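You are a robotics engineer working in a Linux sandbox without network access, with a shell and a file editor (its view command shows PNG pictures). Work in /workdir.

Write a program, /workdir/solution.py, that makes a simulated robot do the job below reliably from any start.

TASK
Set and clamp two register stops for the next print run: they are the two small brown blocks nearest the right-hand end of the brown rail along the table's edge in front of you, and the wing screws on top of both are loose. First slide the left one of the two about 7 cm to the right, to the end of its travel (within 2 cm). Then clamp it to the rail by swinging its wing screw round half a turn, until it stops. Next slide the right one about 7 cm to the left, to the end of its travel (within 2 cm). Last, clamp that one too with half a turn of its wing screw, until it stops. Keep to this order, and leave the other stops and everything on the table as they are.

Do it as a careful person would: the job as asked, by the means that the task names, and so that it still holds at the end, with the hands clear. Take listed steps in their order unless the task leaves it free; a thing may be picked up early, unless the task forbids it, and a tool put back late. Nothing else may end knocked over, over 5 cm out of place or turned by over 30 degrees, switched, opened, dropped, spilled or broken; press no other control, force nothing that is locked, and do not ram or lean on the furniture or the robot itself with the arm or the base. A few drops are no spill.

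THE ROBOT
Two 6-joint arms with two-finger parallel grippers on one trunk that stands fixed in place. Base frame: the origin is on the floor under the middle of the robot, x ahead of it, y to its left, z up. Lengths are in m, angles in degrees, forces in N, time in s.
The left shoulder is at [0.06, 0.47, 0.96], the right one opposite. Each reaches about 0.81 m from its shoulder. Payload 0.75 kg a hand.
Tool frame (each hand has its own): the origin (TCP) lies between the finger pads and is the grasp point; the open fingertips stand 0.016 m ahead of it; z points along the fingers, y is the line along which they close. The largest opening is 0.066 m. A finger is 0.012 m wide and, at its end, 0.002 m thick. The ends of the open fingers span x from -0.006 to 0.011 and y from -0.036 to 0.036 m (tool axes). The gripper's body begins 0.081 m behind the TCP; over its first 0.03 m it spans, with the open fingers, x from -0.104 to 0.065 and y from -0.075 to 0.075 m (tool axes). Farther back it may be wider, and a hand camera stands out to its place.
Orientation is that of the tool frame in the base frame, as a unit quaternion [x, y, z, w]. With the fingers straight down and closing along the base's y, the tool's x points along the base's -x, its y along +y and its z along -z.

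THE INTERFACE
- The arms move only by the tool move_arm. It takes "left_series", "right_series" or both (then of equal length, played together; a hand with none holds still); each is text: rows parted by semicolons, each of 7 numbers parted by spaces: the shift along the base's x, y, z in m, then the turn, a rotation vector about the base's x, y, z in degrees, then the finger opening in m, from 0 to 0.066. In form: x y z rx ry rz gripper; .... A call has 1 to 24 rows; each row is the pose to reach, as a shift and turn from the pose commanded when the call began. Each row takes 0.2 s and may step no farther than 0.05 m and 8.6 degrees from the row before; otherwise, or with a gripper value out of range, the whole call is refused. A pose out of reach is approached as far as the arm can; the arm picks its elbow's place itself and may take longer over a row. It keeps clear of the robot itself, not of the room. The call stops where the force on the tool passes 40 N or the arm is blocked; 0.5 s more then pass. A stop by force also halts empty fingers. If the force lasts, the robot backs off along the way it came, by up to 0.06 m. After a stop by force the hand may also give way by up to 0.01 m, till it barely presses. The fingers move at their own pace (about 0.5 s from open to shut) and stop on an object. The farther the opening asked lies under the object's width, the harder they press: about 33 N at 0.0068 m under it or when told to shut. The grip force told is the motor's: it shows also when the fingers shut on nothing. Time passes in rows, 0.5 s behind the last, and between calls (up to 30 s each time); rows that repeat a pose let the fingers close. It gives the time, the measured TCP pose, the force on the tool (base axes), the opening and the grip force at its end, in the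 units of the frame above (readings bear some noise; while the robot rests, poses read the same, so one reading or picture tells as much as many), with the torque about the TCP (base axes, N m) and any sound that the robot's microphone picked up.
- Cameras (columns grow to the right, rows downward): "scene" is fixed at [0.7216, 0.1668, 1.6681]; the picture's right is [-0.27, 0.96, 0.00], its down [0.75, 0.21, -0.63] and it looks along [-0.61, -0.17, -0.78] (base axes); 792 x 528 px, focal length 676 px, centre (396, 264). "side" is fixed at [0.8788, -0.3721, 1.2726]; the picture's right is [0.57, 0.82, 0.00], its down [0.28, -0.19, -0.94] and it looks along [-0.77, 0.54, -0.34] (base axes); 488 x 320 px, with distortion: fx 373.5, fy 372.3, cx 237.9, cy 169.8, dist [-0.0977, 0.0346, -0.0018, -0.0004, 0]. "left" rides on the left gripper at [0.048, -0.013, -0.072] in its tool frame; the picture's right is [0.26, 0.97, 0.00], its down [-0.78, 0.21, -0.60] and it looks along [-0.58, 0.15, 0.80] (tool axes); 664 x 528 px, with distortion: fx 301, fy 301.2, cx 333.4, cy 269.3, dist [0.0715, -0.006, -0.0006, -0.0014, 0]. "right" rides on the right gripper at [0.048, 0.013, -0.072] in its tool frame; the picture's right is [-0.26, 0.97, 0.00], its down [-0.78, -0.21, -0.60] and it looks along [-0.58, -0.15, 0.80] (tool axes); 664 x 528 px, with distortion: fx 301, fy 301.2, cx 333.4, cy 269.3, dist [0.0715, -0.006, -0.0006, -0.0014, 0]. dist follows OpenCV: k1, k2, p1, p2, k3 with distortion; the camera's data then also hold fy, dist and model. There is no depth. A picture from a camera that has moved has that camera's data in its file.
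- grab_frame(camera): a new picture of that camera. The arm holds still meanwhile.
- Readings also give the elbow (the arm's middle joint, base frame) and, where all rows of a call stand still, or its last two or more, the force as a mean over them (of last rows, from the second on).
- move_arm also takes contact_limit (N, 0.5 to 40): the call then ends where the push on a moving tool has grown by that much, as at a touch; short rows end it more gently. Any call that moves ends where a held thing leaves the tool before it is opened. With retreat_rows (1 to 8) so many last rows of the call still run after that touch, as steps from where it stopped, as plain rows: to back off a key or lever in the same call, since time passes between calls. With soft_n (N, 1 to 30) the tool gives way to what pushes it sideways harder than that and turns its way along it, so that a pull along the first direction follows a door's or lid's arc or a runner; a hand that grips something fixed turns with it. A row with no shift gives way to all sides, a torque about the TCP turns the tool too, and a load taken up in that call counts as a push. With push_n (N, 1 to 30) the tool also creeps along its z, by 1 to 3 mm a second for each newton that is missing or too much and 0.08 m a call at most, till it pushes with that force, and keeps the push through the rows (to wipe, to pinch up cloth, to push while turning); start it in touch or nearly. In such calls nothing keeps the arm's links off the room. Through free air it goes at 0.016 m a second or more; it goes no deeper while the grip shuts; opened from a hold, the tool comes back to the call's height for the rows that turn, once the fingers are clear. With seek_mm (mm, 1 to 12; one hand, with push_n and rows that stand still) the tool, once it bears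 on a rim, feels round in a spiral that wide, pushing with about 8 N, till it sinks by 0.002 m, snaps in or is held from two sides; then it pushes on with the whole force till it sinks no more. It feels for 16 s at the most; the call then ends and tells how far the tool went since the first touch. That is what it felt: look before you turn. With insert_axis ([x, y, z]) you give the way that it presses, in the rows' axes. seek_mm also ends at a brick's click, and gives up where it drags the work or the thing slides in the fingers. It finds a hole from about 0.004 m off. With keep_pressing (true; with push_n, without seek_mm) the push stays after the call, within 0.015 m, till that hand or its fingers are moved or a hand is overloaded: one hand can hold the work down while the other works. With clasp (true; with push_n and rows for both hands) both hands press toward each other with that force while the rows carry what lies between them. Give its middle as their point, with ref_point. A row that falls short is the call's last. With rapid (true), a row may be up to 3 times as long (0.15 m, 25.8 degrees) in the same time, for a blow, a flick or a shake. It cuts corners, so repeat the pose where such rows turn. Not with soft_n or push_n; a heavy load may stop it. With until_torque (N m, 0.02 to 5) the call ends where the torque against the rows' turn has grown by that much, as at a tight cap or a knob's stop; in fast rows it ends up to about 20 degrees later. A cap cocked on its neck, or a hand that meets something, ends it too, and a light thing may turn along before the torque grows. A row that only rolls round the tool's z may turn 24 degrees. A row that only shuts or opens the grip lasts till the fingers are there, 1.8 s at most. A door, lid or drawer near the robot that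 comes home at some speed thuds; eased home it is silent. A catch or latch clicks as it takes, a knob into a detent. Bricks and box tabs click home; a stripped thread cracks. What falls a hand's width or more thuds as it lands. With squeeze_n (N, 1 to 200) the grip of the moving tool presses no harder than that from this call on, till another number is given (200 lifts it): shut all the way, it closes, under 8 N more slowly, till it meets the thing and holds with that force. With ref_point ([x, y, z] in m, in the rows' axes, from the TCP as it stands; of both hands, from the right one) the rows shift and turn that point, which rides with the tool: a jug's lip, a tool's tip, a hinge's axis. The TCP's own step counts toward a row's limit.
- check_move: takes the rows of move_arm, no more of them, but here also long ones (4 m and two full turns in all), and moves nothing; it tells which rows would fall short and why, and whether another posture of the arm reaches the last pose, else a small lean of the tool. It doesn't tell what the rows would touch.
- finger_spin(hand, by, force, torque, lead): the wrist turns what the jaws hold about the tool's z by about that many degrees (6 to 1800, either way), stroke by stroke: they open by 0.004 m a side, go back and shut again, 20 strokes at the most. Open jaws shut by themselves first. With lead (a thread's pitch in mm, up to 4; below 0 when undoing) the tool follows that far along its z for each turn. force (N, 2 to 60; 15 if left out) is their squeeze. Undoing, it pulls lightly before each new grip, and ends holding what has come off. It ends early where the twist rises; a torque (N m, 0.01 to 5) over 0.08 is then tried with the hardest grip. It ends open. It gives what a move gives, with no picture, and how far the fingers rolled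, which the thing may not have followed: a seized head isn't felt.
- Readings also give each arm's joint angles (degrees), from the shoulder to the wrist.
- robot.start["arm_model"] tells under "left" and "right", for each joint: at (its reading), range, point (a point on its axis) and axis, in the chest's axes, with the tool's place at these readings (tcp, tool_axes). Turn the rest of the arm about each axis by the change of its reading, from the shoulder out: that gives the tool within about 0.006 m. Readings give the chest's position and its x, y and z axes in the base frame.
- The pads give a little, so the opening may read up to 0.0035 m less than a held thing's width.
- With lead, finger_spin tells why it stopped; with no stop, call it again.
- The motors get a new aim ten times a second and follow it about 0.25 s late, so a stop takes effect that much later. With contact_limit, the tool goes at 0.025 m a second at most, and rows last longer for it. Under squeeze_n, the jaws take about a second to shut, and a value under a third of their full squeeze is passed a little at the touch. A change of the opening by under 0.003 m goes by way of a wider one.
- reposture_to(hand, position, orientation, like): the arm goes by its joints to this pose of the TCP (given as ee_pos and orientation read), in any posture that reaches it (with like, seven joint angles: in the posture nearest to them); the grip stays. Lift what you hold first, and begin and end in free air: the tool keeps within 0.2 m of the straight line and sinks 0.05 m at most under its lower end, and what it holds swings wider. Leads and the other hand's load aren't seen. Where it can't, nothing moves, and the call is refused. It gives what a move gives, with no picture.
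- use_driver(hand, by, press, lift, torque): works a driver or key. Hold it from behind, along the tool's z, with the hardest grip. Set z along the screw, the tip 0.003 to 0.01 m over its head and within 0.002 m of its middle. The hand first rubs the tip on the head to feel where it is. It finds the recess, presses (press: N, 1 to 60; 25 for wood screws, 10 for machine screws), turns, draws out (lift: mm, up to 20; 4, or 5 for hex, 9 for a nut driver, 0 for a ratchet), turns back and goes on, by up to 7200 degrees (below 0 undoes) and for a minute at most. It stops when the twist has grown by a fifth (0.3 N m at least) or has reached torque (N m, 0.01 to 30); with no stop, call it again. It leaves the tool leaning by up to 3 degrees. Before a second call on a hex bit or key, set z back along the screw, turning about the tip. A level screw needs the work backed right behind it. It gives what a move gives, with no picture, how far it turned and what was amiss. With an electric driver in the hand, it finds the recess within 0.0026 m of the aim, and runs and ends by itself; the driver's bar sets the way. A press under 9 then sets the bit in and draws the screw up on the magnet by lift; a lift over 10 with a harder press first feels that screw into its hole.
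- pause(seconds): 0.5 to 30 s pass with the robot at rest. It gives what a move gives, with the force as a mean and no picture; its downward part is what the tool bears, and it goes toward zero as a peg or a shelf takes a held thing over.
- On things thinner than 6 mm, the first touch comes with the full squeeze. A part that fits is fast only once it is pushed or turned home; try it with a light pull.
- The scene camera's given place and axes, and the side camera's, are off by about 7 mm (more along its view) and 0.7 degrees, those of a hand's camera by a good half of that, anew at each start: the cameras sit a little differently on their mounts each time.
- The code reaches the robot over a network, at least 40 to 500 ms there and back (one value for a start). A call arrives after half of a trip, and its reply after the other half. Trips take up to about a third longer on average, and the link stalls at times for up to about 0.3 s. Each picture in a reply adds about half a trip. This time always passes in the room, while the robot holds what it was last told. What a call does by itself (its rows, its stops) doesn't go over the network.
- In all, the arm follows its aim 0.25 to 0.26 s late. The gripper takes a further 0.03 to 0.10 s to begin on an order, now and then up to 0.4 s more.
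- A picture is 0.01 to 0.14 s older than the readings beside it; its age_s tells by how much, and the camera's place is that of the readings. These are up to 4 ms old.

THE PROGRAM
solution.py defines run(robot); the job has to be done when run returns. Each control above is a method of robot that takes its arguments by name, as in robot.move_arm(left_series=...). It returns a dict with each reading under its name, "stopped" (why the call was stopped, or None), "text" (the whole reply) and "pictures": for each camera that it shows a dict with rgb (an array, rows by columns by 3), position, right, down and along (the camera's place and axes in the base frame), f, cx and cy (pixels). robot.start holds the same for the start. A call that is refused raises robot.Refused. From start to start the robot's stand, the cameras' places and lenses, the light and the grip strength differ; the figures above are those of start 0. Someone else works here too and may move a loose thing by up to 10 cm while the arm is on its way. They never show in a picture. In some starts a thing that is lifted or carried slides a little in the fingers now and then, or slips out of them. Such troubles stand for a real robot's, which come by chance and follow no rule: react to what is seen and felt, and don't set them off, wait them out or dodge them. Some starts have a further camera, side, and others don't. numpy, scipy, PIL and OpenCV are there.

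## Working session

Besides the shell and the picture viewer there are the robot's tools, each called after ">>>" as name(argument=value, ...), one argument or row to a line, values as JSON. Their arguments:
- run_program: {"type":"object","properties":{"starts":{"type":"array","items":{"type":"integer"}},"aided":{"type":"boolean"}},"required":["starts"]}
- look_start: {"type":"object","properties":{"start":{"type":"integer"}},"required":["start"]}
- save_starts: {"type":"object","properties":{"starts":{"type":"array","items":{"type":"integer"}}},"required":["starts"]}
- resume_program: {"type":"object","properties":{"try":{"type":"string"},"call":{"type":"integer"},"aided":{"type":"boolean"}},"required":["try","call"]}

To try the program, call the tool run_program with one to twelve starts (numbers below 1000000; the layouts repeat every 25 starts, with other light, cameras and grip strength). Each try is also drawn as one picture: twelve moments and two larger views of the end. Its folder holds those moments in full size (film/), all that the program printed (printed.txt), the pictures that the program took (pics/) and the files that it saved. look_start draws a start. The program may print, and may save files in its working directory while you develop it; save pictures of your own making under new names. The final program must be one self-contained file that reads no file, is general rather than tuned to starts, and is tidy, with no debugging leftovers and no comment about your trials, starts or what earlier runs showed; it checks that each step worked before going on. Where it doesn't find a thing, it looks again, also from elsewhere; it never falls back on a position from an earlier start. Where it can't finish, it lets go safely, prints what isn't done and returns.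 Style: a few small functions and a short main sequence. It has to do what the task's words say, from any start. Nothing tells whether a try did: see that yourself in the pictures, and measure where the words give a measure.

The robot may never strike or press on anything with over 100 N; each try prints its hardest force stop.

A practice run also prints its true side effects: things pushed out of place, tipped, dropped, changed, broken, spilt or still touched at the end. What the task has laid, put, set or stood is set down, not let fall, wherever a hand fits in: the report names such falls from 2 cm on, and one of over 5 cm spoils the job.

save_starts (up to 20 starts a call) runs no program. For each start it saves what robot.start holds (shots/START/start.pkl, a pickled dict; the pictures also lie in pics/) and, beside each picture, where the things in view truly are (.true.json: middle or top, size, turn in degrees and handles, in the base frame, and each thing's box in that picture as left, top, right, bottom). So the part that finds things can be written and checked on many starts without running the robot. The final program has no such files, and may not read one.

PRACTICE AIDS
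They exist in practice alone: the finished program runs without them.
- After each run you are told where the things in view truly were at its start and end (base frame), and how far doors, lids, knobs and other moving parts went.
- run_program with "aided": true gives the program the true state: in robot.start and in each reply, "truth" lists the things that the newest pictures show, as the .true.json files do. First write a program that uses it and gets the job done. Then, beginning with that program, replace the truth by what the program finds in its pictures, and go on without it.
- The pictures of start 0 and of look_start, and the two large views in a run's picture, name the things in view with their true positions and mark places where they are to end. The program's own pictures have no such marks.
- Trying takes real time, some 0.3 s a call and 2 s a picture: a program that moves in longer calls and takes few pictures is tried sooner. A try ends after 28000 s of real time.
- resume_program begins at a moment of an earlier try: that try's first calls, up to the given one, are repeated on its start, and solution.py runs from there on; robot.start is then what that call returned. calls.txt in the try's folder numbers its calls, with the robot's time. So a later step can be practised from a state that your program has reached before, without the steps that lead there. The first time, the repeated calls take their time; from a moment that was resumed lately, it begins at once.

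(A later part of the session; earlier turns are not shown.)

View /workdir/zoom.png

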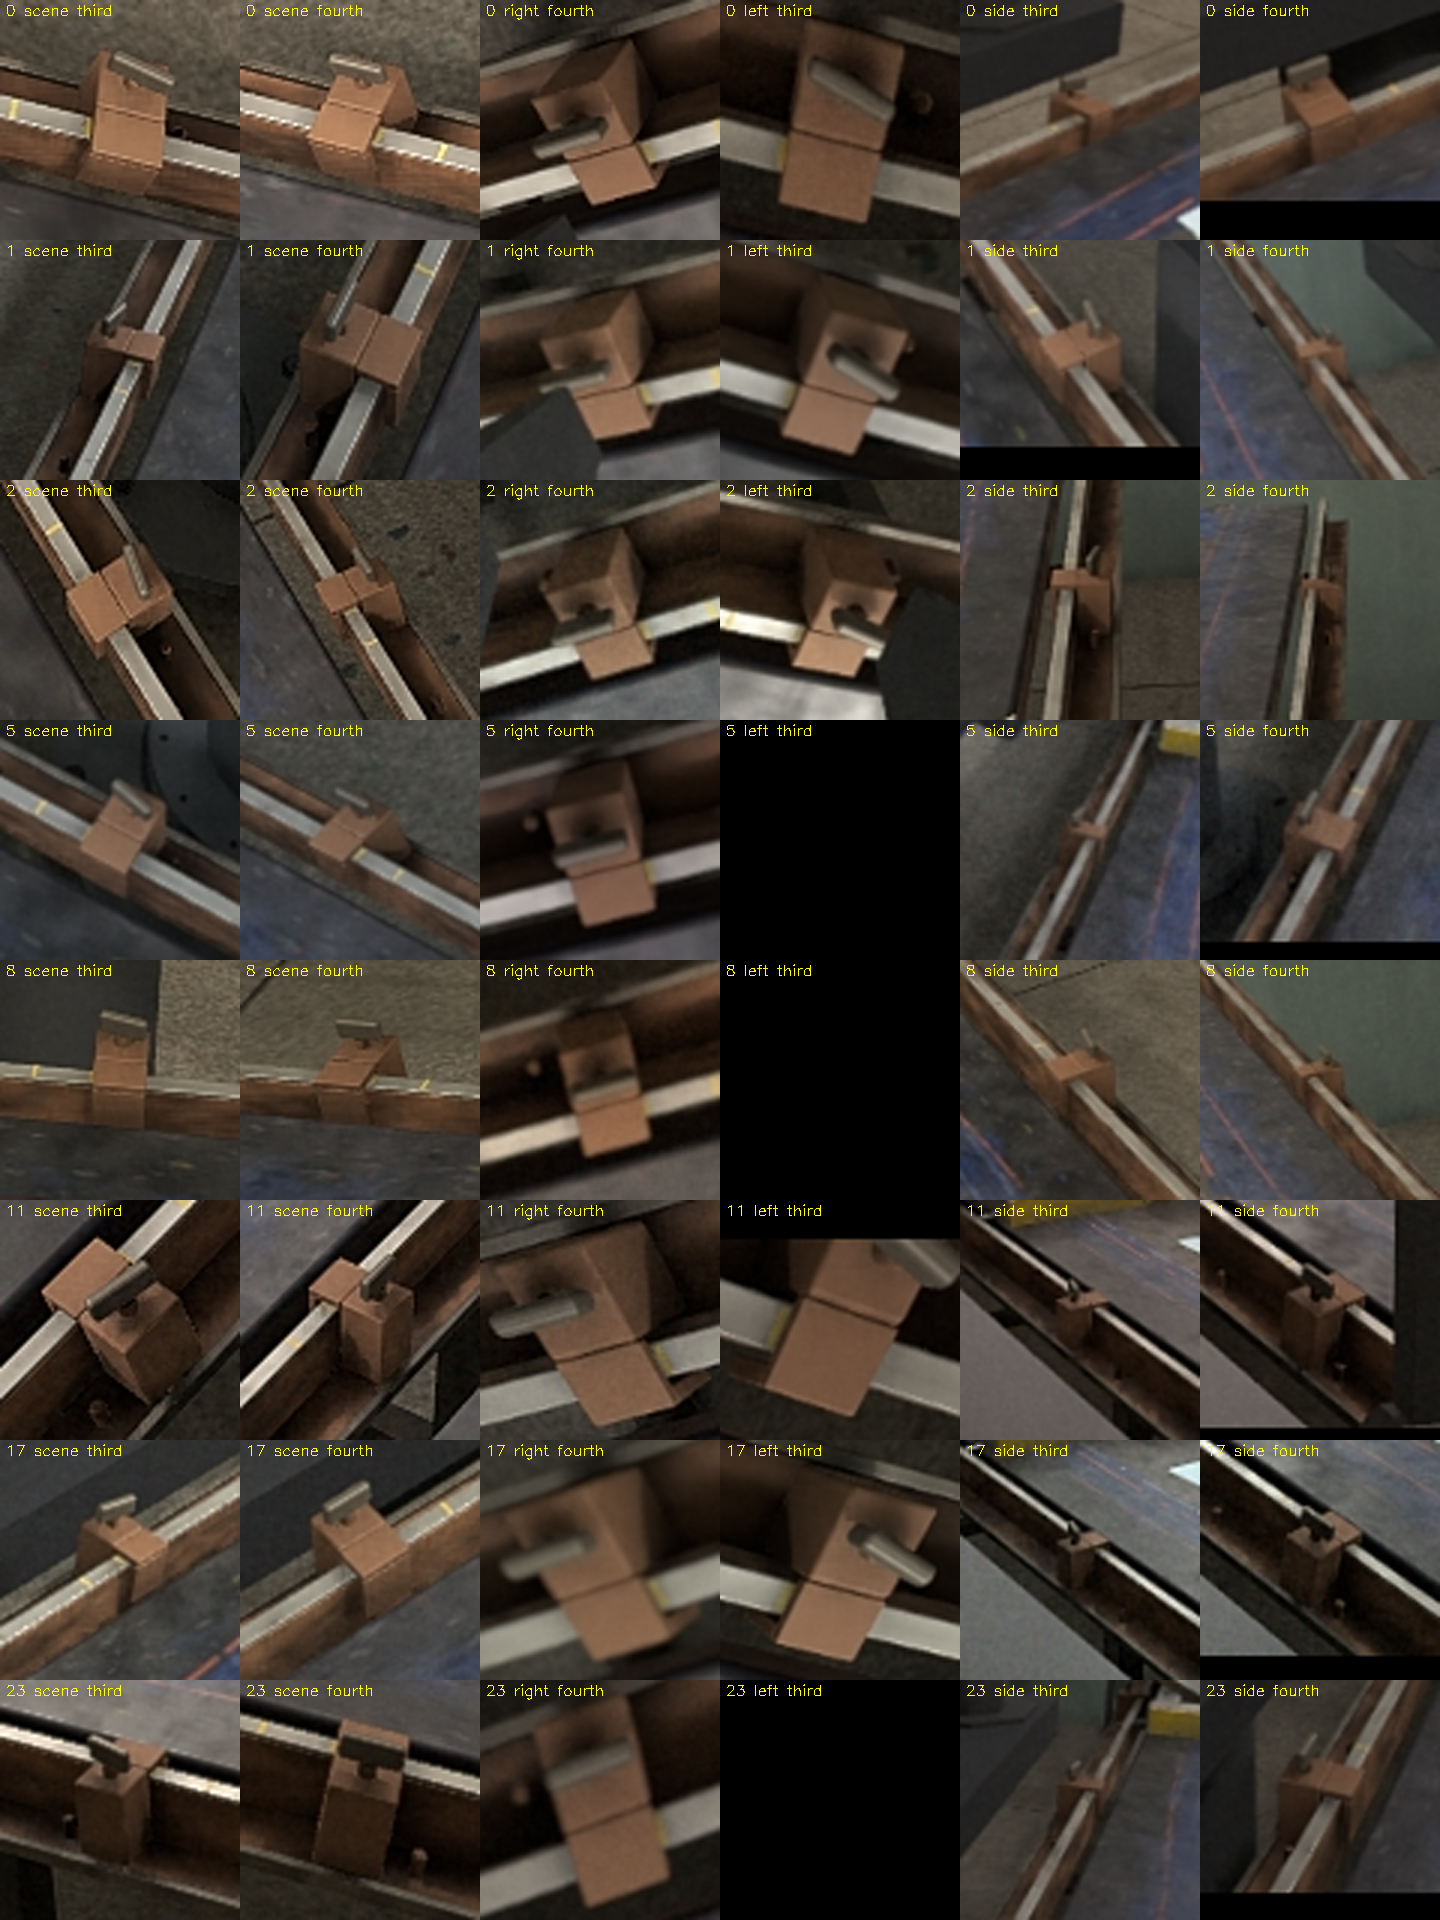

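```bash
cd /workdir; cat > t4.py <<'E'
import pickle,json,numpy as np
from scipy.spatial.transform import Rotation as R
np.set_printoptions(precision=4,suppress=True,linewidth=200)
for i in range(0,14):
    s=pickle.load(open(f'shots/{i}/start.pkl','rb'))
    for h in ['left','right']:
        p=s['pictures'][h];Rt=R.from_quat(s[h+'_orientation']).as_matrix()
        print(i,h,Rt.T@(p['position']-s[h+'_ee_pos']),Rt.T@p['right'],Rt.T@p['along'],p['f'],p['cx'],p['cy'],p.get('dist'),p['rgb'].shape)
    p=s['pictures']['scene'];print('    scene',p.get('dist'),p['cx'],p['cy'],'side',s['pictures']['side'].get('dist'),s['pictures']['side']['rgb'].shape)
E
python3 t4.py
cat > solution.py <<'E'
import numpy as np, pickle
from scipy.spatial.transform import Rotation as R
np.set_printoptions(precision=4,suppress=True,linewidth=200)
DOWN=R.from_quat([0,1,0,0])
LOG=[]
def series(shift,turn,grip,step=0.03,hold=1):
    n=max(1,int(np.ceil(max(np.linalg.norm(shift)/step,np.linalg.norm(turn)/8.0))))
    rows=[np.r_[shift*k/n,turn*k/n,grip] for k in list(range(1,n+1))+[n]*hold]
    return ';'.join(' '.join('%.5f'%v for v in r) for r in rows)
def run(robot):
    st=robot.start
    T={t['name']:t for t in st['truth']}
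    for hand,nm in [('left','third'),('right','fourth')]:
        w=np.array(T[nm+' near wing screw']['centre'])
        def go(p,yaw,grip=0.066):
            nonlocal st
            for it in range(2):
                sh=np.array(p)-st[hand+'_ee_pos']
                tn=((R.from_euler('z',yaw,degrees=True)*DOWN)*R.from_quat(st[hand+'_orientation']).inv()).as_rotvec(degrees=True)
                st=robot.move_arm(**{hand+'_series':series(sh,tn,grip)})
                print(hand,it,p,yaw,'err',np.array(st[hand+'_ee_pos'])-p,((R.from_quat(st[hand+'_orientation'])*DOWN.inv()).as_rotvec(degrees=True)),st[hand+'_ft_force'],st[hand+'_joint angles'],list(st['pictures']),st['stopped'])
            r=robot.grab_frame(camera=hand)
            LOG.append((hand,p,yaw,st,r))
            return r
        go(w+[0,0,0.12],0)
        print(st['text'])
        r=go(w+[0,0,0.06],0)
        print(r['text'],list(r))
        go(w+[0,0,0.035],0)
        go(w+[0,0,0.035],45)
        go(w+[0,0,0.035],90)
        go(w+[0,0,0.035],90,0.02)
        go(w+[0,0,0.035],90,0.0)
        go(w+[0,0,0.035],0)
        go(w+[0,0,0.035],-90)
        go(w+[0,0,0.15],0)
    pickle.dump(LOG,open('log.pkl','wb'))
E
```

```text
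0 left [ 0.0477 -0.0126 -0.0721] [ 0.2565  0.9666 -0.0001] [-0.5777  0.1533  0.8017] 301.0 333.4 269.3 [ 0.0715 -0.006  -0.0006 -0.0014  0.    ] (528, 664, 3)
0 right [ 0.0482  0.0127 -0.0721] [-0.2562  0.9666 -0.0011] [-0.5773 -0.152   0.8023] 301.0 333.4 269.3 [ 0.0715 -0.006  -0.0006 -0.0014  0.    ] (528, 664, 3)
    scene None 396.0 264.0 side [-0.0977  0.0346 -0.0018 -0.0004  0.    ] (320, 488, 3)
1 left [ 0.048  -0.0128 -0.0717] [0.2566 0.9665 0.0007] [-0.5794  0.1532  0.8005] 301.0 333.4 269.3 [ 0.0715 -0.006  -0.0006 -0.0014  0.    ] (528, 664, 3)
1 right [ 0.0482  0.013  -0.0719] [-0.2556  0.9668  0.0006] [-0.5792 -0.1536  0.8005] 301.0 333.4 269.3 [ 0.0715 -0.006  -0.0006 -0.0014  0.    ] (528, 664, 3)
    scene None 396.0 264.0 side [-0.0977  0.0346 -0.0018 -0.0004  0.    ] (320, 488, 3)
2 left [ 0.0486 -0.0132 -0.0719] [ 0.2557  0.9667 -0.0008] [-0.5764  0.1531  0.8027] 301.0 333.4 269.3 [ 0.0715 -0.006  -0.0006 -0.0014  0.    ] (528, 664, 3)
2 right [ 0.0481  0.0126 -0.0719] [-0.2565  0.9665  0.0005] [-0.576  -0.1533  0.803 ] 301.0 333.4 269.3 [ 0.0715 -0.006  -0.0006 -0.0014  0.    ] (528, 664, 3)
    scene None 396.0 264.0 side [-0.0977  0.0346 -0.0018 -0.0004  0.    ] (320, 488, 3)
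3 left [ 0.0483 -0.0125 -0.0719] [ 0.2567  0.9664 -0.0001] [-0.5772  0.1534  0.8021] 301.0 333.4 269.3 [ 0.0715 -0.006  -0.0006 -0.0014  0.    ] (528, 664, 3)
3 right [ 0.0486  0.0127 -0.072 ] [-0.2568  0.9665 -0.0019] [-0.5779 -0.152   0.8018] 301.0 333.4 269.3 [ 0.0715 -0.006  -0.0006 -0.0014  0.    ] (528, 664, 3)
    scene None 396.0 264.0 side [-0.0977  0.0346 -0.0018 -0.0004  0.    ] (320, 488, 3)
4 left [ 0.0476 -0.0124 -0.0721] [0.2547 0.967  0.002 ] [-0.5763  0.1502  0.8033] 301.0 333.4 269.3 [ 0.0715 -0.006  -0.0006 -0.0014  0.    ] (528, 664, 3)
4 right [ 0.0484  0.013  -0.0716] [-0.257   0.9665  0.0022] [-0.5772 -0.1553  0.8017] 301.0 333.4 269.3 [ 0.0715 -0.006  -0.0006 -0.0014  0.    ] (528, 664, 3)
    scene None 396.0 264.0 side [-0.0977  0.0346 -0.0018 -0.0004  0.    ] (320, 488, 3)
5 left [ 0.0484 -0.0125 -0.0719] [ 0.2554  0.9669 -0.0011] [-0.5765  0.1533  0.8027] 301.0 333.4 269.3 [ 0.0715 -0.006  -0.0006 -0.0014  0.    ] (528, 664, 3)
5 right [ 0.0481  0.0128 -0.0722] [-0.2561  0.9666 -0.0011] [-0.5765 -0.1517  0.8028] 301.0 333.4 269.3 [ 0.0715 -0.006  -0.0006 -0.0014  0.    ] (528, 664, 3)
    scene None 396.0 264.0 side [-0.0977  0.0346 -0.0018 -0.0004  0.    ] (320, 488, 3)
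6 left [ 0.0483 -0.0131 -0.0719] [ 0.2565  0.9665 -0.0007] [-0.5792  0.1543  0.8004] 301.0 333.4 269.3 [ 0.0715 -0.006  -0.0006 -0.0014  0.    ] (528, 664, 3)
6 right [ 0.0481  0.0131 -0.0719] [-0.2562  0.9666 -0.001 ] [-0.5787 -0.1525  0.8011] 301.0 333.4 269.3 [ 0.0715 -0.006  -0.0006 -0.0014  0.    ] (528, 664, 3)
    scene None 396.0 264.0 side [-0.0977  0.0346 -0.0018 -0.0004  0.    ] (320, 488, 3)
7 left [ 0.0479 -0.0136 -0.0717] [ 0.2564  0.9666 -0.0016] [-0.5773  0.1546  0.8017] 301.0 333.4 269.3 [ 0.0715 -0.006  -0.0006 -0.0014  0.    ] (528, 664, 3)
7 right [ 0.0482  0.0127 -0.0717] [-0.2553  0.9669  0.0003] [-0.5765 -0.1526  0.8027] 301.0 333.4 269.3 [ 0.0715 -0.006  -0.0006 -0.0014  0.    ] (528, 664, 3)
    scene None 396.0 264.0 side [-0.0977  0.0346 -0.0018 -0.0004  0.    ] (320, 488, 3)
8 left [ 0.0481 -0.0122 -0.0719] [0.2559 0.9667 0.0011] [-0.5771  0.1519  0.8025] 301.0 333.4 269.3 [ 0.0715 -0.006  -0.0006 -0.0014  0.    ] (528, 664, 3)
8 right [ 0.0486  0.0131 -0.072 ] [-0.2555  0.9668 -0.    ] [-0.5773 -0.1525  0.8021] 301.0 333.4 269.3 [ 0.0715 -0.006  -0.0006 -0.0014  0.    ] (528, 664, 3)
    scene None 396.0 264.0 side [-0.0977  0.0346 -0.0018 -0.0004  0.    ] (320, 488, 3)
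9 left [ 0.0488 -0.0126 -0.072 ] [0.2543 0.9671 0.0001] [-0.5765  0.1516  0.8029] 301.0 333.4 269.3 [ 0.0715 -0.006  -0.0006 -0.0014  0.    ] (528, 664, 3)
9 right [ 0.0484  0.013  -0.0718] [-0.2566  0.9666  0.0008] [-0.5743 -0.1532  0.8042] 301.0 333.4 269.3 [ 0.0715 -0.006  -0.0006 -0.0014  0.    ] (528, 664, 3)
    scene None 396.0 264.0 side [-0.0977  0.0346 -0.0018 -0.0004  0.    ] (320, 488, 3)
10 left [ 0.0486 -0.0121 -0.0717] [0.2564 0.9666 0.0004] [-0.5765  0.1526  0.8027] 301.0 333.4 269.3 [ 0.0715 -0.006  -0.0006 -0.0014  0.    ] (528, 664, 3)
10 right [ 0.0482  0.0129 -0.0717] [-0.2563  0.9666 -0.001 ] [-0.5758 -0.1519  0.8033] 301.0 333.4 269.3 [ 0.0715 -0.006  -0.0006 -0.0014  0.    ] (528, 664, 3)
    scene None 396.0 264.0 side [-0.0977  0.0346 -0.0018 -0.0004  0.    ] (320, 488, 3)
11 left [ 0.0481 -0.0122 -0.0721] [0.2557 0.9667 0.0001] [-0.577   0.1526  0.8023] 301.0 333.4 269.3 [ 0.0715 -0.006  -0.0006 -0.0014  0.    ] (528, 664, 3)
11 right [ 0.0483  0.013  -0.0717] [-0.2559  0.9667  0.0002] [-0.5759 -0.1526  0.803 ] 301.0 333.4 269.3 [ 0.0715 -0.006  -0.0006 -0.0014  0.    ] (528, 664, 3)
    scene None 396.0 264.0 side [-0.0977  0.0346 -0.0018 -0.0004  0.    ] (320, 488, 3)
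12 left [ 0.0489 -0.0127 -0.0718] [ 0.2584  0.966  -0.0006] [-0.5778  0.155   0.8013] 301.0 333.4 269.3 [ 0.0715 -0.006  -0.0006 -0.0014  0.    ] (528, 664, 3)
12 right [ 0.0484  0.013  -0.0721] [-0.2532  0.9674  0.0001] [-0.5769 -0.1512  0.8026] 301.0 333.4 269.3 [ 0.0715 -0.006  -0.0006 -0.0014  0.    ] (528, 664, 3)
    scene None 396.0 264.0 side [-0.0977  0.0346 -0.0018 -0.0004  0.    ] (320, 488, 3)
13 left [ 0.0486 -0.0132 -0.0718] [ 0.2554  0.9668 -0.0001] [-0.5779  0.1529  0.8017] 301.0 333.4 269.3 [ 0.0715 -0.006  -0.0006 -0.0014  0.    ] (528, 664, 3)
13 right [ 0.0485  0.0129 -0.072 ] [-0.2563  0.9667  0.0013] [-0.5762 -0.154   0.8027] 301.0 333.4 269.3 [ 0.0715 -0.006  -0.0006 -0.0014  0.    ] (528, 664, 3)
    scene None 396.0 264.0 side [-0.0977  0.0346 -0.0018 -0.0004  0.    ] (320, 488, 3)
```

>>> run_program(
  starts=[0],
  aided=true,
)

```text
start 0: the program ran to its end; ended at 60 s after 60 calls; force stops 0; side effects: none; picture: runs/003_start0/film.png
truly, at the start (base frame, m): third near register stop middle [0.343, 0.32, 0.843], slid to -0.03 (shut -0.04, open 0.04); third near wing screw middle [0.338, 0.32, 0.875], turned to 180.0 degrees (shut 0.0, open 180.0); fourth near register stop middle [0.343, -0.18, 0.843], slid to 0.03 (shut -0.04, open 0.04); fourth near wing screw middle [0.338, -0.18, 0.875], turned to 180.0 degrees (shut 0.0, open 180.0); front panel of the third station middle [0.584, 0.293, 0.85], its own corners [[0.537, 0.444, 0.85], [0.545, 0.145, 0.85], [0.653, 0.146, 0.85], [0.654, 0.443, 0.85]], 100% lying open; front panel of the fourth station middle [0.598, -0.163, 0.85], its own corners [[0.556, -0.019, 0.85], [0.556, -0.308, 0.85], [0.665, -0.308, 0.85], [0.666, -0.019, 0.85]], 100%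 lying open; middle panel of the third station middle [0.744, 0.289, 0.85], its own corners [[0.702, 0.438, 0.85], [0.699, 0.144, 0.85], [0.81, 0.142, 0.85], [0.816, 0.436, 0.85]], 100% lying open
truly, at the end (base frame, m): third near register stop middle [0.343, 0.32, 0.843], slid to -0.03 (shut -0.04, open 0.04); third near wing screw middle [0.338, 0.32, 0.875], turned to 180.0 degrees (shut 0.0, open 180.0); fourth near register stop middle [0.343, -0.18, 0.843], slid to 0.03 (shut -0.04, open 0.04); fourth near wing screw middle [0.338, -0.18, 0.875], turned to 180.0 degrees (shut 0.0, open 180.0); front panel of the third station middle [0.584, 0.293, 0.85], its own corners [[0.537, 0.444, 0.85], [0.545, 0.145, 0.85], [0.653, 0.146, 0.85], [0.654, 0.443, 0.85]], 100% lying open; front panel of the fourth station middle [0.598, -0.163, 0.85], its own corners [[0.556, -0.019, 0.85], [0.556, -0.308, 0.85], [0.665, -0.308, 0.85], [0.666, -0.019, 0.85]], 100% lying open; middle panel of the third station middle [0.744, 0.289, 0.85], its own corners [[0.702, 0.438, 0.85], [0.699, 0.144, 0.85], [0.81, 0.142, 0.85], [0.816, 0.436, 0.85]], 100% lying open; middle panel of the fourth station middle [0.747, -0.153, 0.85], its own corners [[0.707, -0.019, 0.85], [0.703, -0.298, 0.85], [0.806, -0.284, 0.85], [0.815, -0.013, 0.85]], 100% lying open
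truly, parts that move: third near register stop slides from -40 (shut) to 40 (open) mm: -30 at the start, -30 to -30 on the way, -30 at the end; third near wing screw turns from 0 (shut) to 180 (open) degrees: 180 at the start, 180 to 180 on the way, 180 at the end; fourth near register stop slides from -40 (shut) to 40 (open) mm: 30 at the start, 30 to 30 on the way, 30 at the end; fourth near wing screw turns from 0 (shut) to 180 (open) degrees: 180 at the start, 180 to 180 on the way, 180 at the end; second near register stop slides from -40 (shut) to 40 (open) mm: 0 at the start, 0 to 0 on the way, 0 at the end; second near wing screw turns from 0 (shut) to 180 (open) degrees: 0 at the start, 0 to 0 on the way, 0 at the end
38 -0.18   0.91 ] 0 err [0.0018 0.0024 0.0026] [ 0.     -0.1146  0.1146] [0.3, 2.0, 5.8] [46.3, 14.2, 0.0, 100.1, 0.0, 65.7, 46.1] [] None
right 1 [ 0.338 -0.18   0.91 ] 0 err [-0.0005  0.     -0.0022] [-0.3438  0.2292  0.1146] [3.5, 3.7, 4.0] [46.3, 14.2, 0.0, 101.2, 0.0, 64.9, 46.1] [] None
right 0 [ 0.338 -0.18   0.91 ] 45 err [ 0.001  -0.0027 -0.0033] [ 0.2349  0.7046 44.1553] [4.6, 3.2, 1.8] [45.6, 14.2, 0.0, 101.4, 0.6, 64.9, 1.1] [] None
right 1 [ 0.338 -0.18   0.91 ] 45 err [-0.0007 -0.0012 -0.0035] [ 0.1176  0.4704 44.9221] [2.3, 1.3, -0.3] [46.0, 14.2, 0.0, 101.4, 0.3, 64.8, 0.9] [] None
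right 0 [ 0.338 -0.18   0.91 ] 90 err [-0.001   0.0004 -0.0014] [ 1.0195  0.5098 90.4836] [0.2, 0.4, -2.0] [45.9, 14.2, 0.0, 101.0, 1.0, 65.3, -45.1] [] None
right 1 [ 0.338 -0.18   0.91 ] 90 err [ 0.0007 -0.0008 -0.0014] [ 0.1273  0.5094 90.1615] [1.8, 1.2, -1.7] [46.0, 14.2, 0.0, 101.0, 0.1, 65.3, -44.3] [] None
right 0 [ 0.338 -0.18   0.91 ] 90 err [ 0.0009  0.0001 -0.0014] [ 0.      0.1272 89.6758] [6.3, 5.8, -1.6] [46.1, 14.2, 0.0, 101.0, 0.0, 65.0, -43.6] [] None
right 1 [ 0.338 -0.18   0.91 ] 90 err [-0.0002  0.0012 -0.0009] [-0.      0.1273 90.    ] [11.6, 10.2, -2.4] [46.4, 14.2, 0.0, 101.0, -0.1, 64.9, -43.6] [] None
right 0 [ 0.338 -0.18   0.91 ] 90 err [-0.0002  0.0007 -0.0006] [-0.1273 -0.     90.    ] [11.4, 10.8, -1.4] [46.4, 14.1, 0.0, 101.1, -0.2, 64.9, -43.6] [] None
right 1 [ 0.338 -0.18   0.91 ] 90 err [-0.0006  0.0002 -0.0001] [-0.1273 -0.     90.    ] [9.7, 11.6, -2.4] [46.4, 13.9, 0.0, 101.2, -0.2, 64.9, -43.6] [] None
right 0 [ 0.338 -0.18   0.91 ] 0 err [-0.0008 -0.0025  0.0065] [-2.5205 -0.9166  0.4583] [-6.5, -8.4, -3.3] [47.2, 13.7, 0.0, 100.1, -2.5, 67.4, 47.7] [] None
right 1 [ 0.338 -0.18   0.91 ] 0 err [0.0015 0.0022 0.0042] [ 0.2292 -0.573  -0.3438] [2.7, 4.4, 4.9] [46.4, 13.7, 0.0, 100.5, -0.2, 65.2, 46.8] [] None
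right 0 [ 0.338 -0.18   0.91 ] -90 err [ 0.0003 -0.0003  0.0013] [ -0.1272  -0.7632 -89.6746] [2.3, 1.7, 5.8] [46.5, 13.9, 0.0, 100.9, -0.7, 65.3, 136.3] [] None
right 1 [ 0.338 -0.18   0.91 ] -90 err [0.0001 0.0007 0.0002] [ -0.1272  -0.3817 -89.8376] [1.4, 1.8, 5.0] [46.4, 14.0, 0.0, 100.9, -0.4, 65.1, 136.5] [] None
right 0 [ 0.338 -0.18   1.025] 0 err [ 0.0005  0.0005 -0.0157] [-1.833   2.5204 -0.6874] [0.6, 1.5, -8.0] [45.9, 10.9, 0.0, 85.8, 0.6, 86.4, 46.5] [] None
right 1 [ 0.338 -0.18   1.025] 0 err [-0.0001  0.0006  0.0015] [0.2292 0.3438 0.    ] [5.7, 6.4, -0.8] [46.1, 8.4, 0.0, 85.7, 0.3, 85.9, 46.0] [] None
```

```bash
cd /workdir; ls runs/003_start0 runs/003_start0/pics | head -70; head -c 6000 runs/003_start0/printed.txt; head -20 runs/003_start0/calls.txt | cut -c1-250
```

```text
runs/003_start0:
calls.txt
film
film.png
log.pkl
pics
printed.txt
solution.py

runs/003_start0/pics:
000_left.json
000_left.png
000_right.json
000_right.png
000_scene.json
000_scene.png
000_side.json
000_side.png
003_left.json
003_left.png
006_left.json
006_left.png
010_left.json
010_left.png
013_left.json
013_left.png
017_left.json
017_left.png
020_left.json
020_left.png
024_left.json
024_left.png
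027_left.json
027_left.png
031_left.json
031_left.png
035_left.json
035_left.png
038_right.json
038_right.png
042_right.json
042_right.png
045_right.json
045_right.png
049_right.json
049_right.png
052_right.json
052_right.png
056_right.json
056_right.png
059_right.json
059_right.png
063_right.json
063_right.png
067_right.json
067_right.png
070_right.json
070_right.png
left 0 [0.338 0.32  0.995] 0 err [ 0.0007  0.0013 -0.0032] [0.5729 0.8021 0.    ] [12.2, -5.0, 2.6] [28.2, -5.9, 0.0, 110.0, -0.1, 76.9, 28.1] [] None
left 1 [0.338 0.32  0.995] 0 err [-0.0007 -0.0005 -0.0011] [ 0.1146 -0.1146  0.    ] [11.1, -4.9, 0.6] [28.6, -6.7, 0.0, 110.5, -0.1, 76.2, 28.5] [] None
time: 2.5
left_ee_pos: [0.3373, 0.3195, 0.9939]
left_orientation: [0.0, 1.0, 0.001, 0.001]
left_ft_force: [11.1, -4.9, 0.6]
left_torque: [0.1, 0.07, -0.07]
left_grip_width: 0.066
left_gripper_force: 0.1
left_joint angles: [28.6, -6.7, 0.0, 110.5, -0.1, 76.2, 28.5]
left_elbow: [0.0811, 0.458, 1.265]
right_ee_pos: [0.2875, -0.0391, 1.101]
right_orientation: [-0.001, 1.0, -0.006, -0.003]
right_ft_force: [0.2, 0.5, 0.6]
right_torque: [-0.01, 0.01, -0.01]
right_grip_width: 0.066
right_gripper_force: 0.0
right_joint angles: [62.2, 34.1, 0.0, 31.2, 0.1, 115.5, 62.0]
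right_elbow: [0.1618, -0.278, 1.1749]
left joints allow a turn about the tool's z of: [200.0, -140.0]
chest position: [0.0001, -0.0002, 0.96]
chest axes: [[1.0, 0.0, 0.0], [0.0, 1.0, 0.0], [0.0, 0.0, 1.0]]
left 0 [0.338 0.32  0.935] 0 err [-0.0011 -0.0002  0.01  ] [-0.9167 -1.375  -0.1146] [0.6, -1.3, 5.7] [28.4, -4.9, 0.0, 118.3, 0.2, 64.9, 28.2] [] None
left 1 [0.338 0.32  0.935] 0 err [-0.0016  0.0002 -0.0008] [-0.1146  0.2292 -0.1146] [-3.1, 0.1, 3.4] [28.4, -3.0, 0.0, 118.3, 0.2, 64.8, 28.2] [] None
taken ['stopped', 'text', 'taken', 'truth', 'pictures']
left 0 [0.338 0.32  0.91 ] 0 err [ 0.001  -0.0002  0.0004] [ 0.     -0.1146  0.3438] [1.6, -0.7, 5.2] [28.4, -0.5, 0.0, 120.6, -0.1, 59.9, 28.7] [] None
left 1 [0.338 0.32  0.91 ] 0 err [ 0.0001  0.0002 -0.0006] [ 0.1146  0.     -0.2292] [-0.7, -1.1, 4.0] [28.4, -0.5, 0.0, 120.8, -0.1, 59.8, 28.2] [] None
left 0 [0.338 0.32  0.91 ] 45 err [-0.0007  0.0009 -0.0018] [ 0.3529 -0.1176 44.8162] [1.7, -1.3, 3.7] [28.4, -0.5, 0.0, 121.0, -0.3, 59.7, 73.3] [] None
left 1 [0.338 0.32  0.91 ] 45 err [-0.0008  0.0009 -0.0018] [ 0.3527  0.     45.0281] [-4.6, 3.1, -2.7] [28.4, -0.5, 0.0, 121.0, -0.3, 59.7, 73.5] [] None
left 0 [0.338 0.32  0.91 ] 90 err [-0.001   0.0006 -0.0013] [ 0.5098 -0.5098 90.4852] [-5.2, 3.7, -3.4] [28.6, -0.4, 0.0, 120.9, -0.5, 59.9, 119.4] [] None
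left 1 [0.338 0.32  0.91 ] 90 err [-0.001  -0.0015 -0.0002] [ 0.1272  0.1272 89.8379] [-5.9, 1.6, -1.6] [28.6, -0.4, 0.0, 120.7, 0.2, 60.0, 118.4] [] None
left 0 [0.338 0.32  0.91 ] 90 err [ 0.0002 -0.0005  0.    ] [ 0.      0.1272 89.8379] [-3.8, 0.0, -0.7] [28.3, -0.4, 0.0, 120.6, 0.2, 59.9, 118.1] [] None
left 1 [0.338 0.32  0.91 ] 90 err [ 0.0004 -0.0005  0.0001] [ 0.      0.1272 89.8379] [-1.4, -0.2, -0.8] [28.3, -0.4, 0.0, 120.6, 0.2, 59.9, 118.1] [] None
left 0 [0.338 0.32  0.91 ] 90 err [ 0.0011  0.0005 -0.0002] [-0.     -0.1274 90.3241] [0.3, 0.4, -2.0] [28.3, -0.5, 0.0, 120.6, -0.1, 59.8, 118.6] [] None
left 1 [0.338 0.32  0.91 ] 90 err [ 0.0009  0.0004 -0.0006] [ 0.     -0.1273 90.    ] [9.0, -5.7, -0.4] [28.3, -0.5, 0.0, 120.8, -0.1, 59.6, 118.2] [] None
left 0 [0.338 0.32  0.91 ] 0 err [-0.0021 -0.0002  0.0025] [-0.5729  1.4896  0.4583] [-9.5, 3.8, -1.7] [27.8, -0.5, 0.0, 120.1, 1.4, 61.4, 27.4] [] None
left 1 [0.338 0.32  0.91 ] 0 err [ 0.0031 -0.0003  0.0022] [-0.2292 -0.2292 -0.4584] [2.4, 0.1, 4.6] [28.0, -0.5, 0.0, 120.1, 0.2, 60.2, 27.4] [] None
left 0 [0.338 0.32  0.91 ] -90 err [-0.0003  0.0004  0.0001] [ -0.8914   0.1273 -90.1604] [-3.7, 1.9, -0.1] [27.9, -0.4, 0.0, 120.7, 0.7, 60.1, -62.6] [] None
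left 1 [0.338 0.32  0.91 ] -90 err [-0.0004  0.0003  0.    ] [ -0.1272   0.3817 -90.0807] [0.5, 0.4, 2.6] [28.3, -0.4, 0.0, 120.7, 0.0, 60.1, -61.8] [] None
left 0 [0.338 0.32  1.025] 0 err [ 0.0005 -0.0007 -0.0105] [1.7186 1.6041 0.    ] [1.1, -0.9, -8.0] [28.9, -5.8, 0.0, 105.5, -0.7, 82.5, 28.9] [] None
left 1 [0.338 0.32  1.025] 0 err [-0.001  -0.0001  0.0003] [0.2292 0.2292 0.1146] [1.7, -1.8, -7.4] [28.5, -7.7, 0.0, 105.4, 0.0, 82.6, 28.5] [] None
right 0 [ 0.338 -0.18   0.995] 0 err [-0.0007 -0.0014 -0.0037] [-0.5729  0.9167  0.    ] [11.5, 12.1, 2.7] [46.0, 9.7, 0.0, 90.8, 0.3, 80.6, 45.9] [] None
right 1 [ 0.338 -0.18   0.995] 0 err [ 0.0006 -0.0001  0.0001] [0.2292 0.1146 0.1146] [10.2, 10.3, 3.0] [46.0, 9.1, 0.0, 90.9, 0.2, 79.9, 45.9] [] None
time: 32.9
left_ee_pos: [0.3373, 0.3198, 1.0261]
left_orientation: [-0.001, 1.0, 0.001, -0.001]
left_ft_force: [2.5, -2.8, -5.2]
left_torque: [-0.04, -0.27, -0.01]
left_grip_width: 0.066
left_gripper_force: 0.1
left_joint angles: [28.5, -7.8, 0.0, 105.3, 0.0, 82.6, 28.5]
left_elbow: [0.0761, 0.4611, 1.265]
right_ee_pos: [0.3386, -0.1801, 0.9951]
right_orientation: [-0.001, 1.0, 0.002, -0.001]
right_ft_force: [10.2, 10.3, 3.0]
right_torque: [-0.19, 0.37, 0.0]
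right_grip_width: 0.066
right_gripper_force: 0.2
right_joint angles: [46.0, 9.1, 0.0, 90.9, 0.2, 79.9, 45.9]
right_elbow: [0.1342, -0.394, 1.2468]
right joints allow a turn about the tool's z of: [130.0, -220.0]
chest position: [0.0001, -0.0002, 0.96]
chest axes: [[1.0, 0.0, 0.0], [0.0, 1.0, 0.0], [0.0, 0.0, 1.0]]
right 0 [ 0.338 -0.18   0.935] 0 err [-0.0021 -0.0005  0.0137] [ 1.4895 -1.2604  0.    ] [2.2, 0.8, 5.8] [46.3, 9.7, 0.0, 99.2, 0.2, 69.2, 46.1] [] None
right 1 [ 0.338 -0.18   0.935] 0 err [-0.002  -0.0012 -0.0026] [-0.2292  0.1146  0.1146] [-4.6, -5.8, 1.5] [46.3, 12.0, 0.0, 99.3, 0.0, 68.9, 46.1] [] None
taken ['stopped', 'text', 'taken', 'truth', 'pictures']
right 0 [ 0.338 -0.18   0.91 ] 0 err [0.0018 0.0024 0.0026] [ 0.     -0.1146  0.1146] [0.3, 2.0, 5.8] [46.3, 14.2, 0.0, 100.1, 0.0, 65.7, 46.1] [] None
right 1 [ 0.338 -0.18   0.91 ] 0 err [-0.0005  0.     -0.0022] [-0.3438  0.2292  0.1146] [3.5, 3.7, 4.0] [46.3, 14.2, 0.0, 101.2, 0.0, 64.9, 46.1] [] None
right 0 [ 0.338 -0.18   0.91 ] 45 err [ 0.001  -0.0027 -0.0033] [ 0.2349  0.7046 44.1553] [4.6, 3.2, 1.8] [45.6, 14.2, 0.0, 101.4, 0.6, 64.9, 1.1] [] None
right 1 [ 0.338 -0.18   0.91 ] 45 err [-0.0007 -0.0012 -0.0035] [ 0.1176  0.4704 44.9221] [2.3, 1.3, -0.3] [46.0, 14.2, 0.0, 101.4, 0.3, 64.8, 0.9] [] None
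right 0 [ 0.338 -0.18   1 1.6 s move_arm
2 2.5 s move_arm
3 2.6 s grab_frame
4 3.8 s move_arm
5 4.8 s move_arm
6 4.8 s grab_frame
7 5.8 s move_arm
8 6.8 s move_arm
9 6.9 s grab_frame
10 8.9 s move_arm
11 9.9 s move_arm
12 9.9 s grab_frame
13 11.9 s move_arm
14 12.9 s move_arm
15 13.0 s grab_frame
16 14.0 s move_arm
17 14.9 s move_arm
18 15.0 s grab_frame
19 16.1 s move_arm
20 17.0 s move_arm
```

View /workdir/runs/003_start0/film.png

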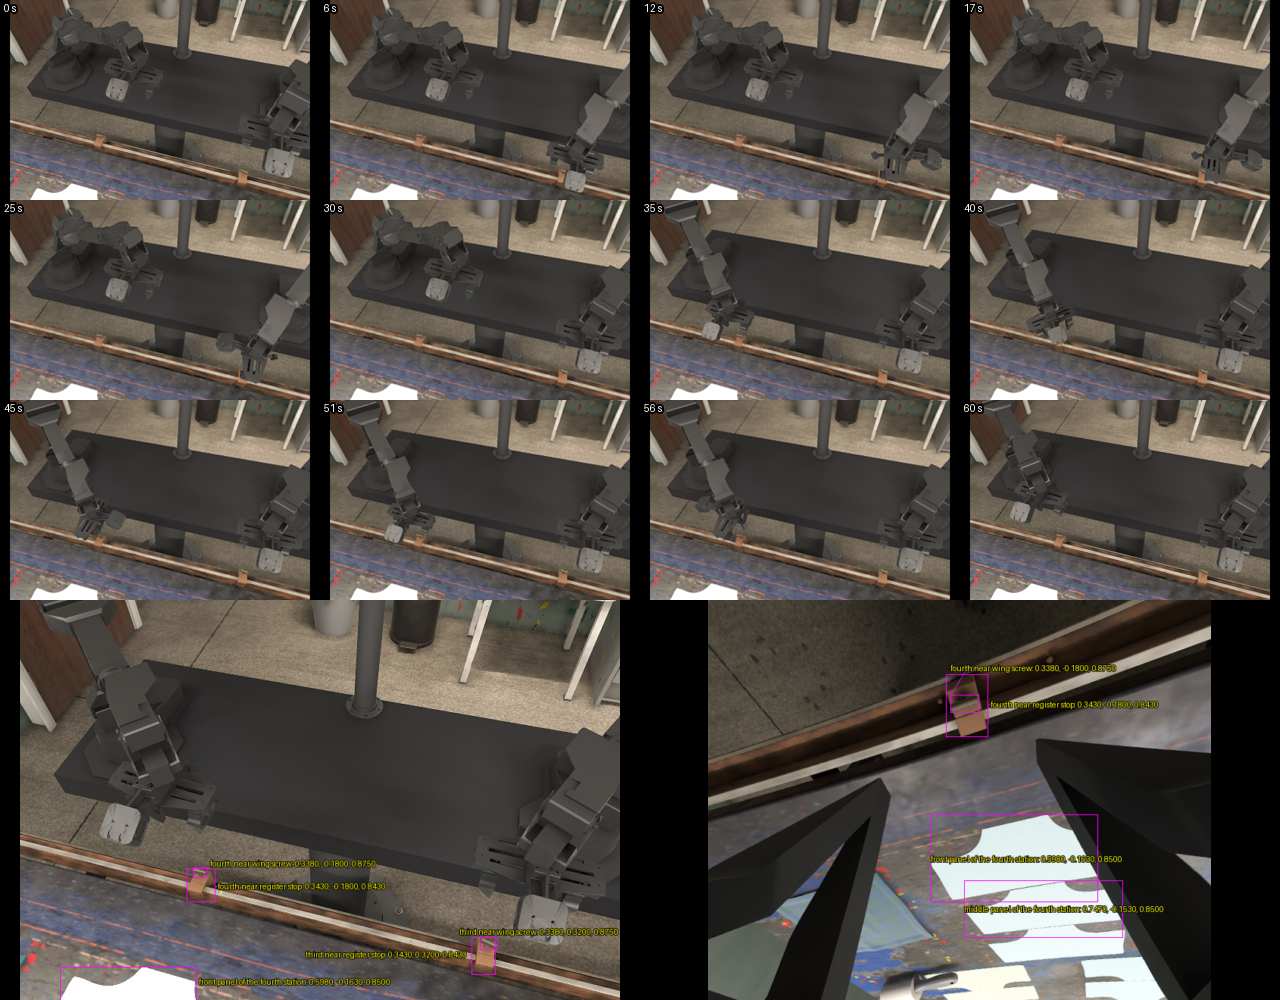

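```bash
cd /workdir; cat > t5.py <<'E'
import pickle,numpy as np,cv2
L=pickle.load(open('runs/003_start0/log.pkl','rb'))
for hand in ['left','right']:
    ims=[]
    for h,p,yaw,st,r in L:
        if h!=hand: continue
        im=r['pictures'][h]['rgb'][:,:,::-1].copy()
        cv2.putText(im,f'{h} z={p[2]:.3f} yaw={yaw}',(5,25),0,0.7,(0,255,255),2)
        ims.append(im)
    ims=ims[:9]
    cv2.imwrite(f'close_{hand}.png',np.vstack([np.hstack(ims[k:k+3]) for k in (0,3,6)]))
E
python3 t5.py
```

```text
(no output)
```

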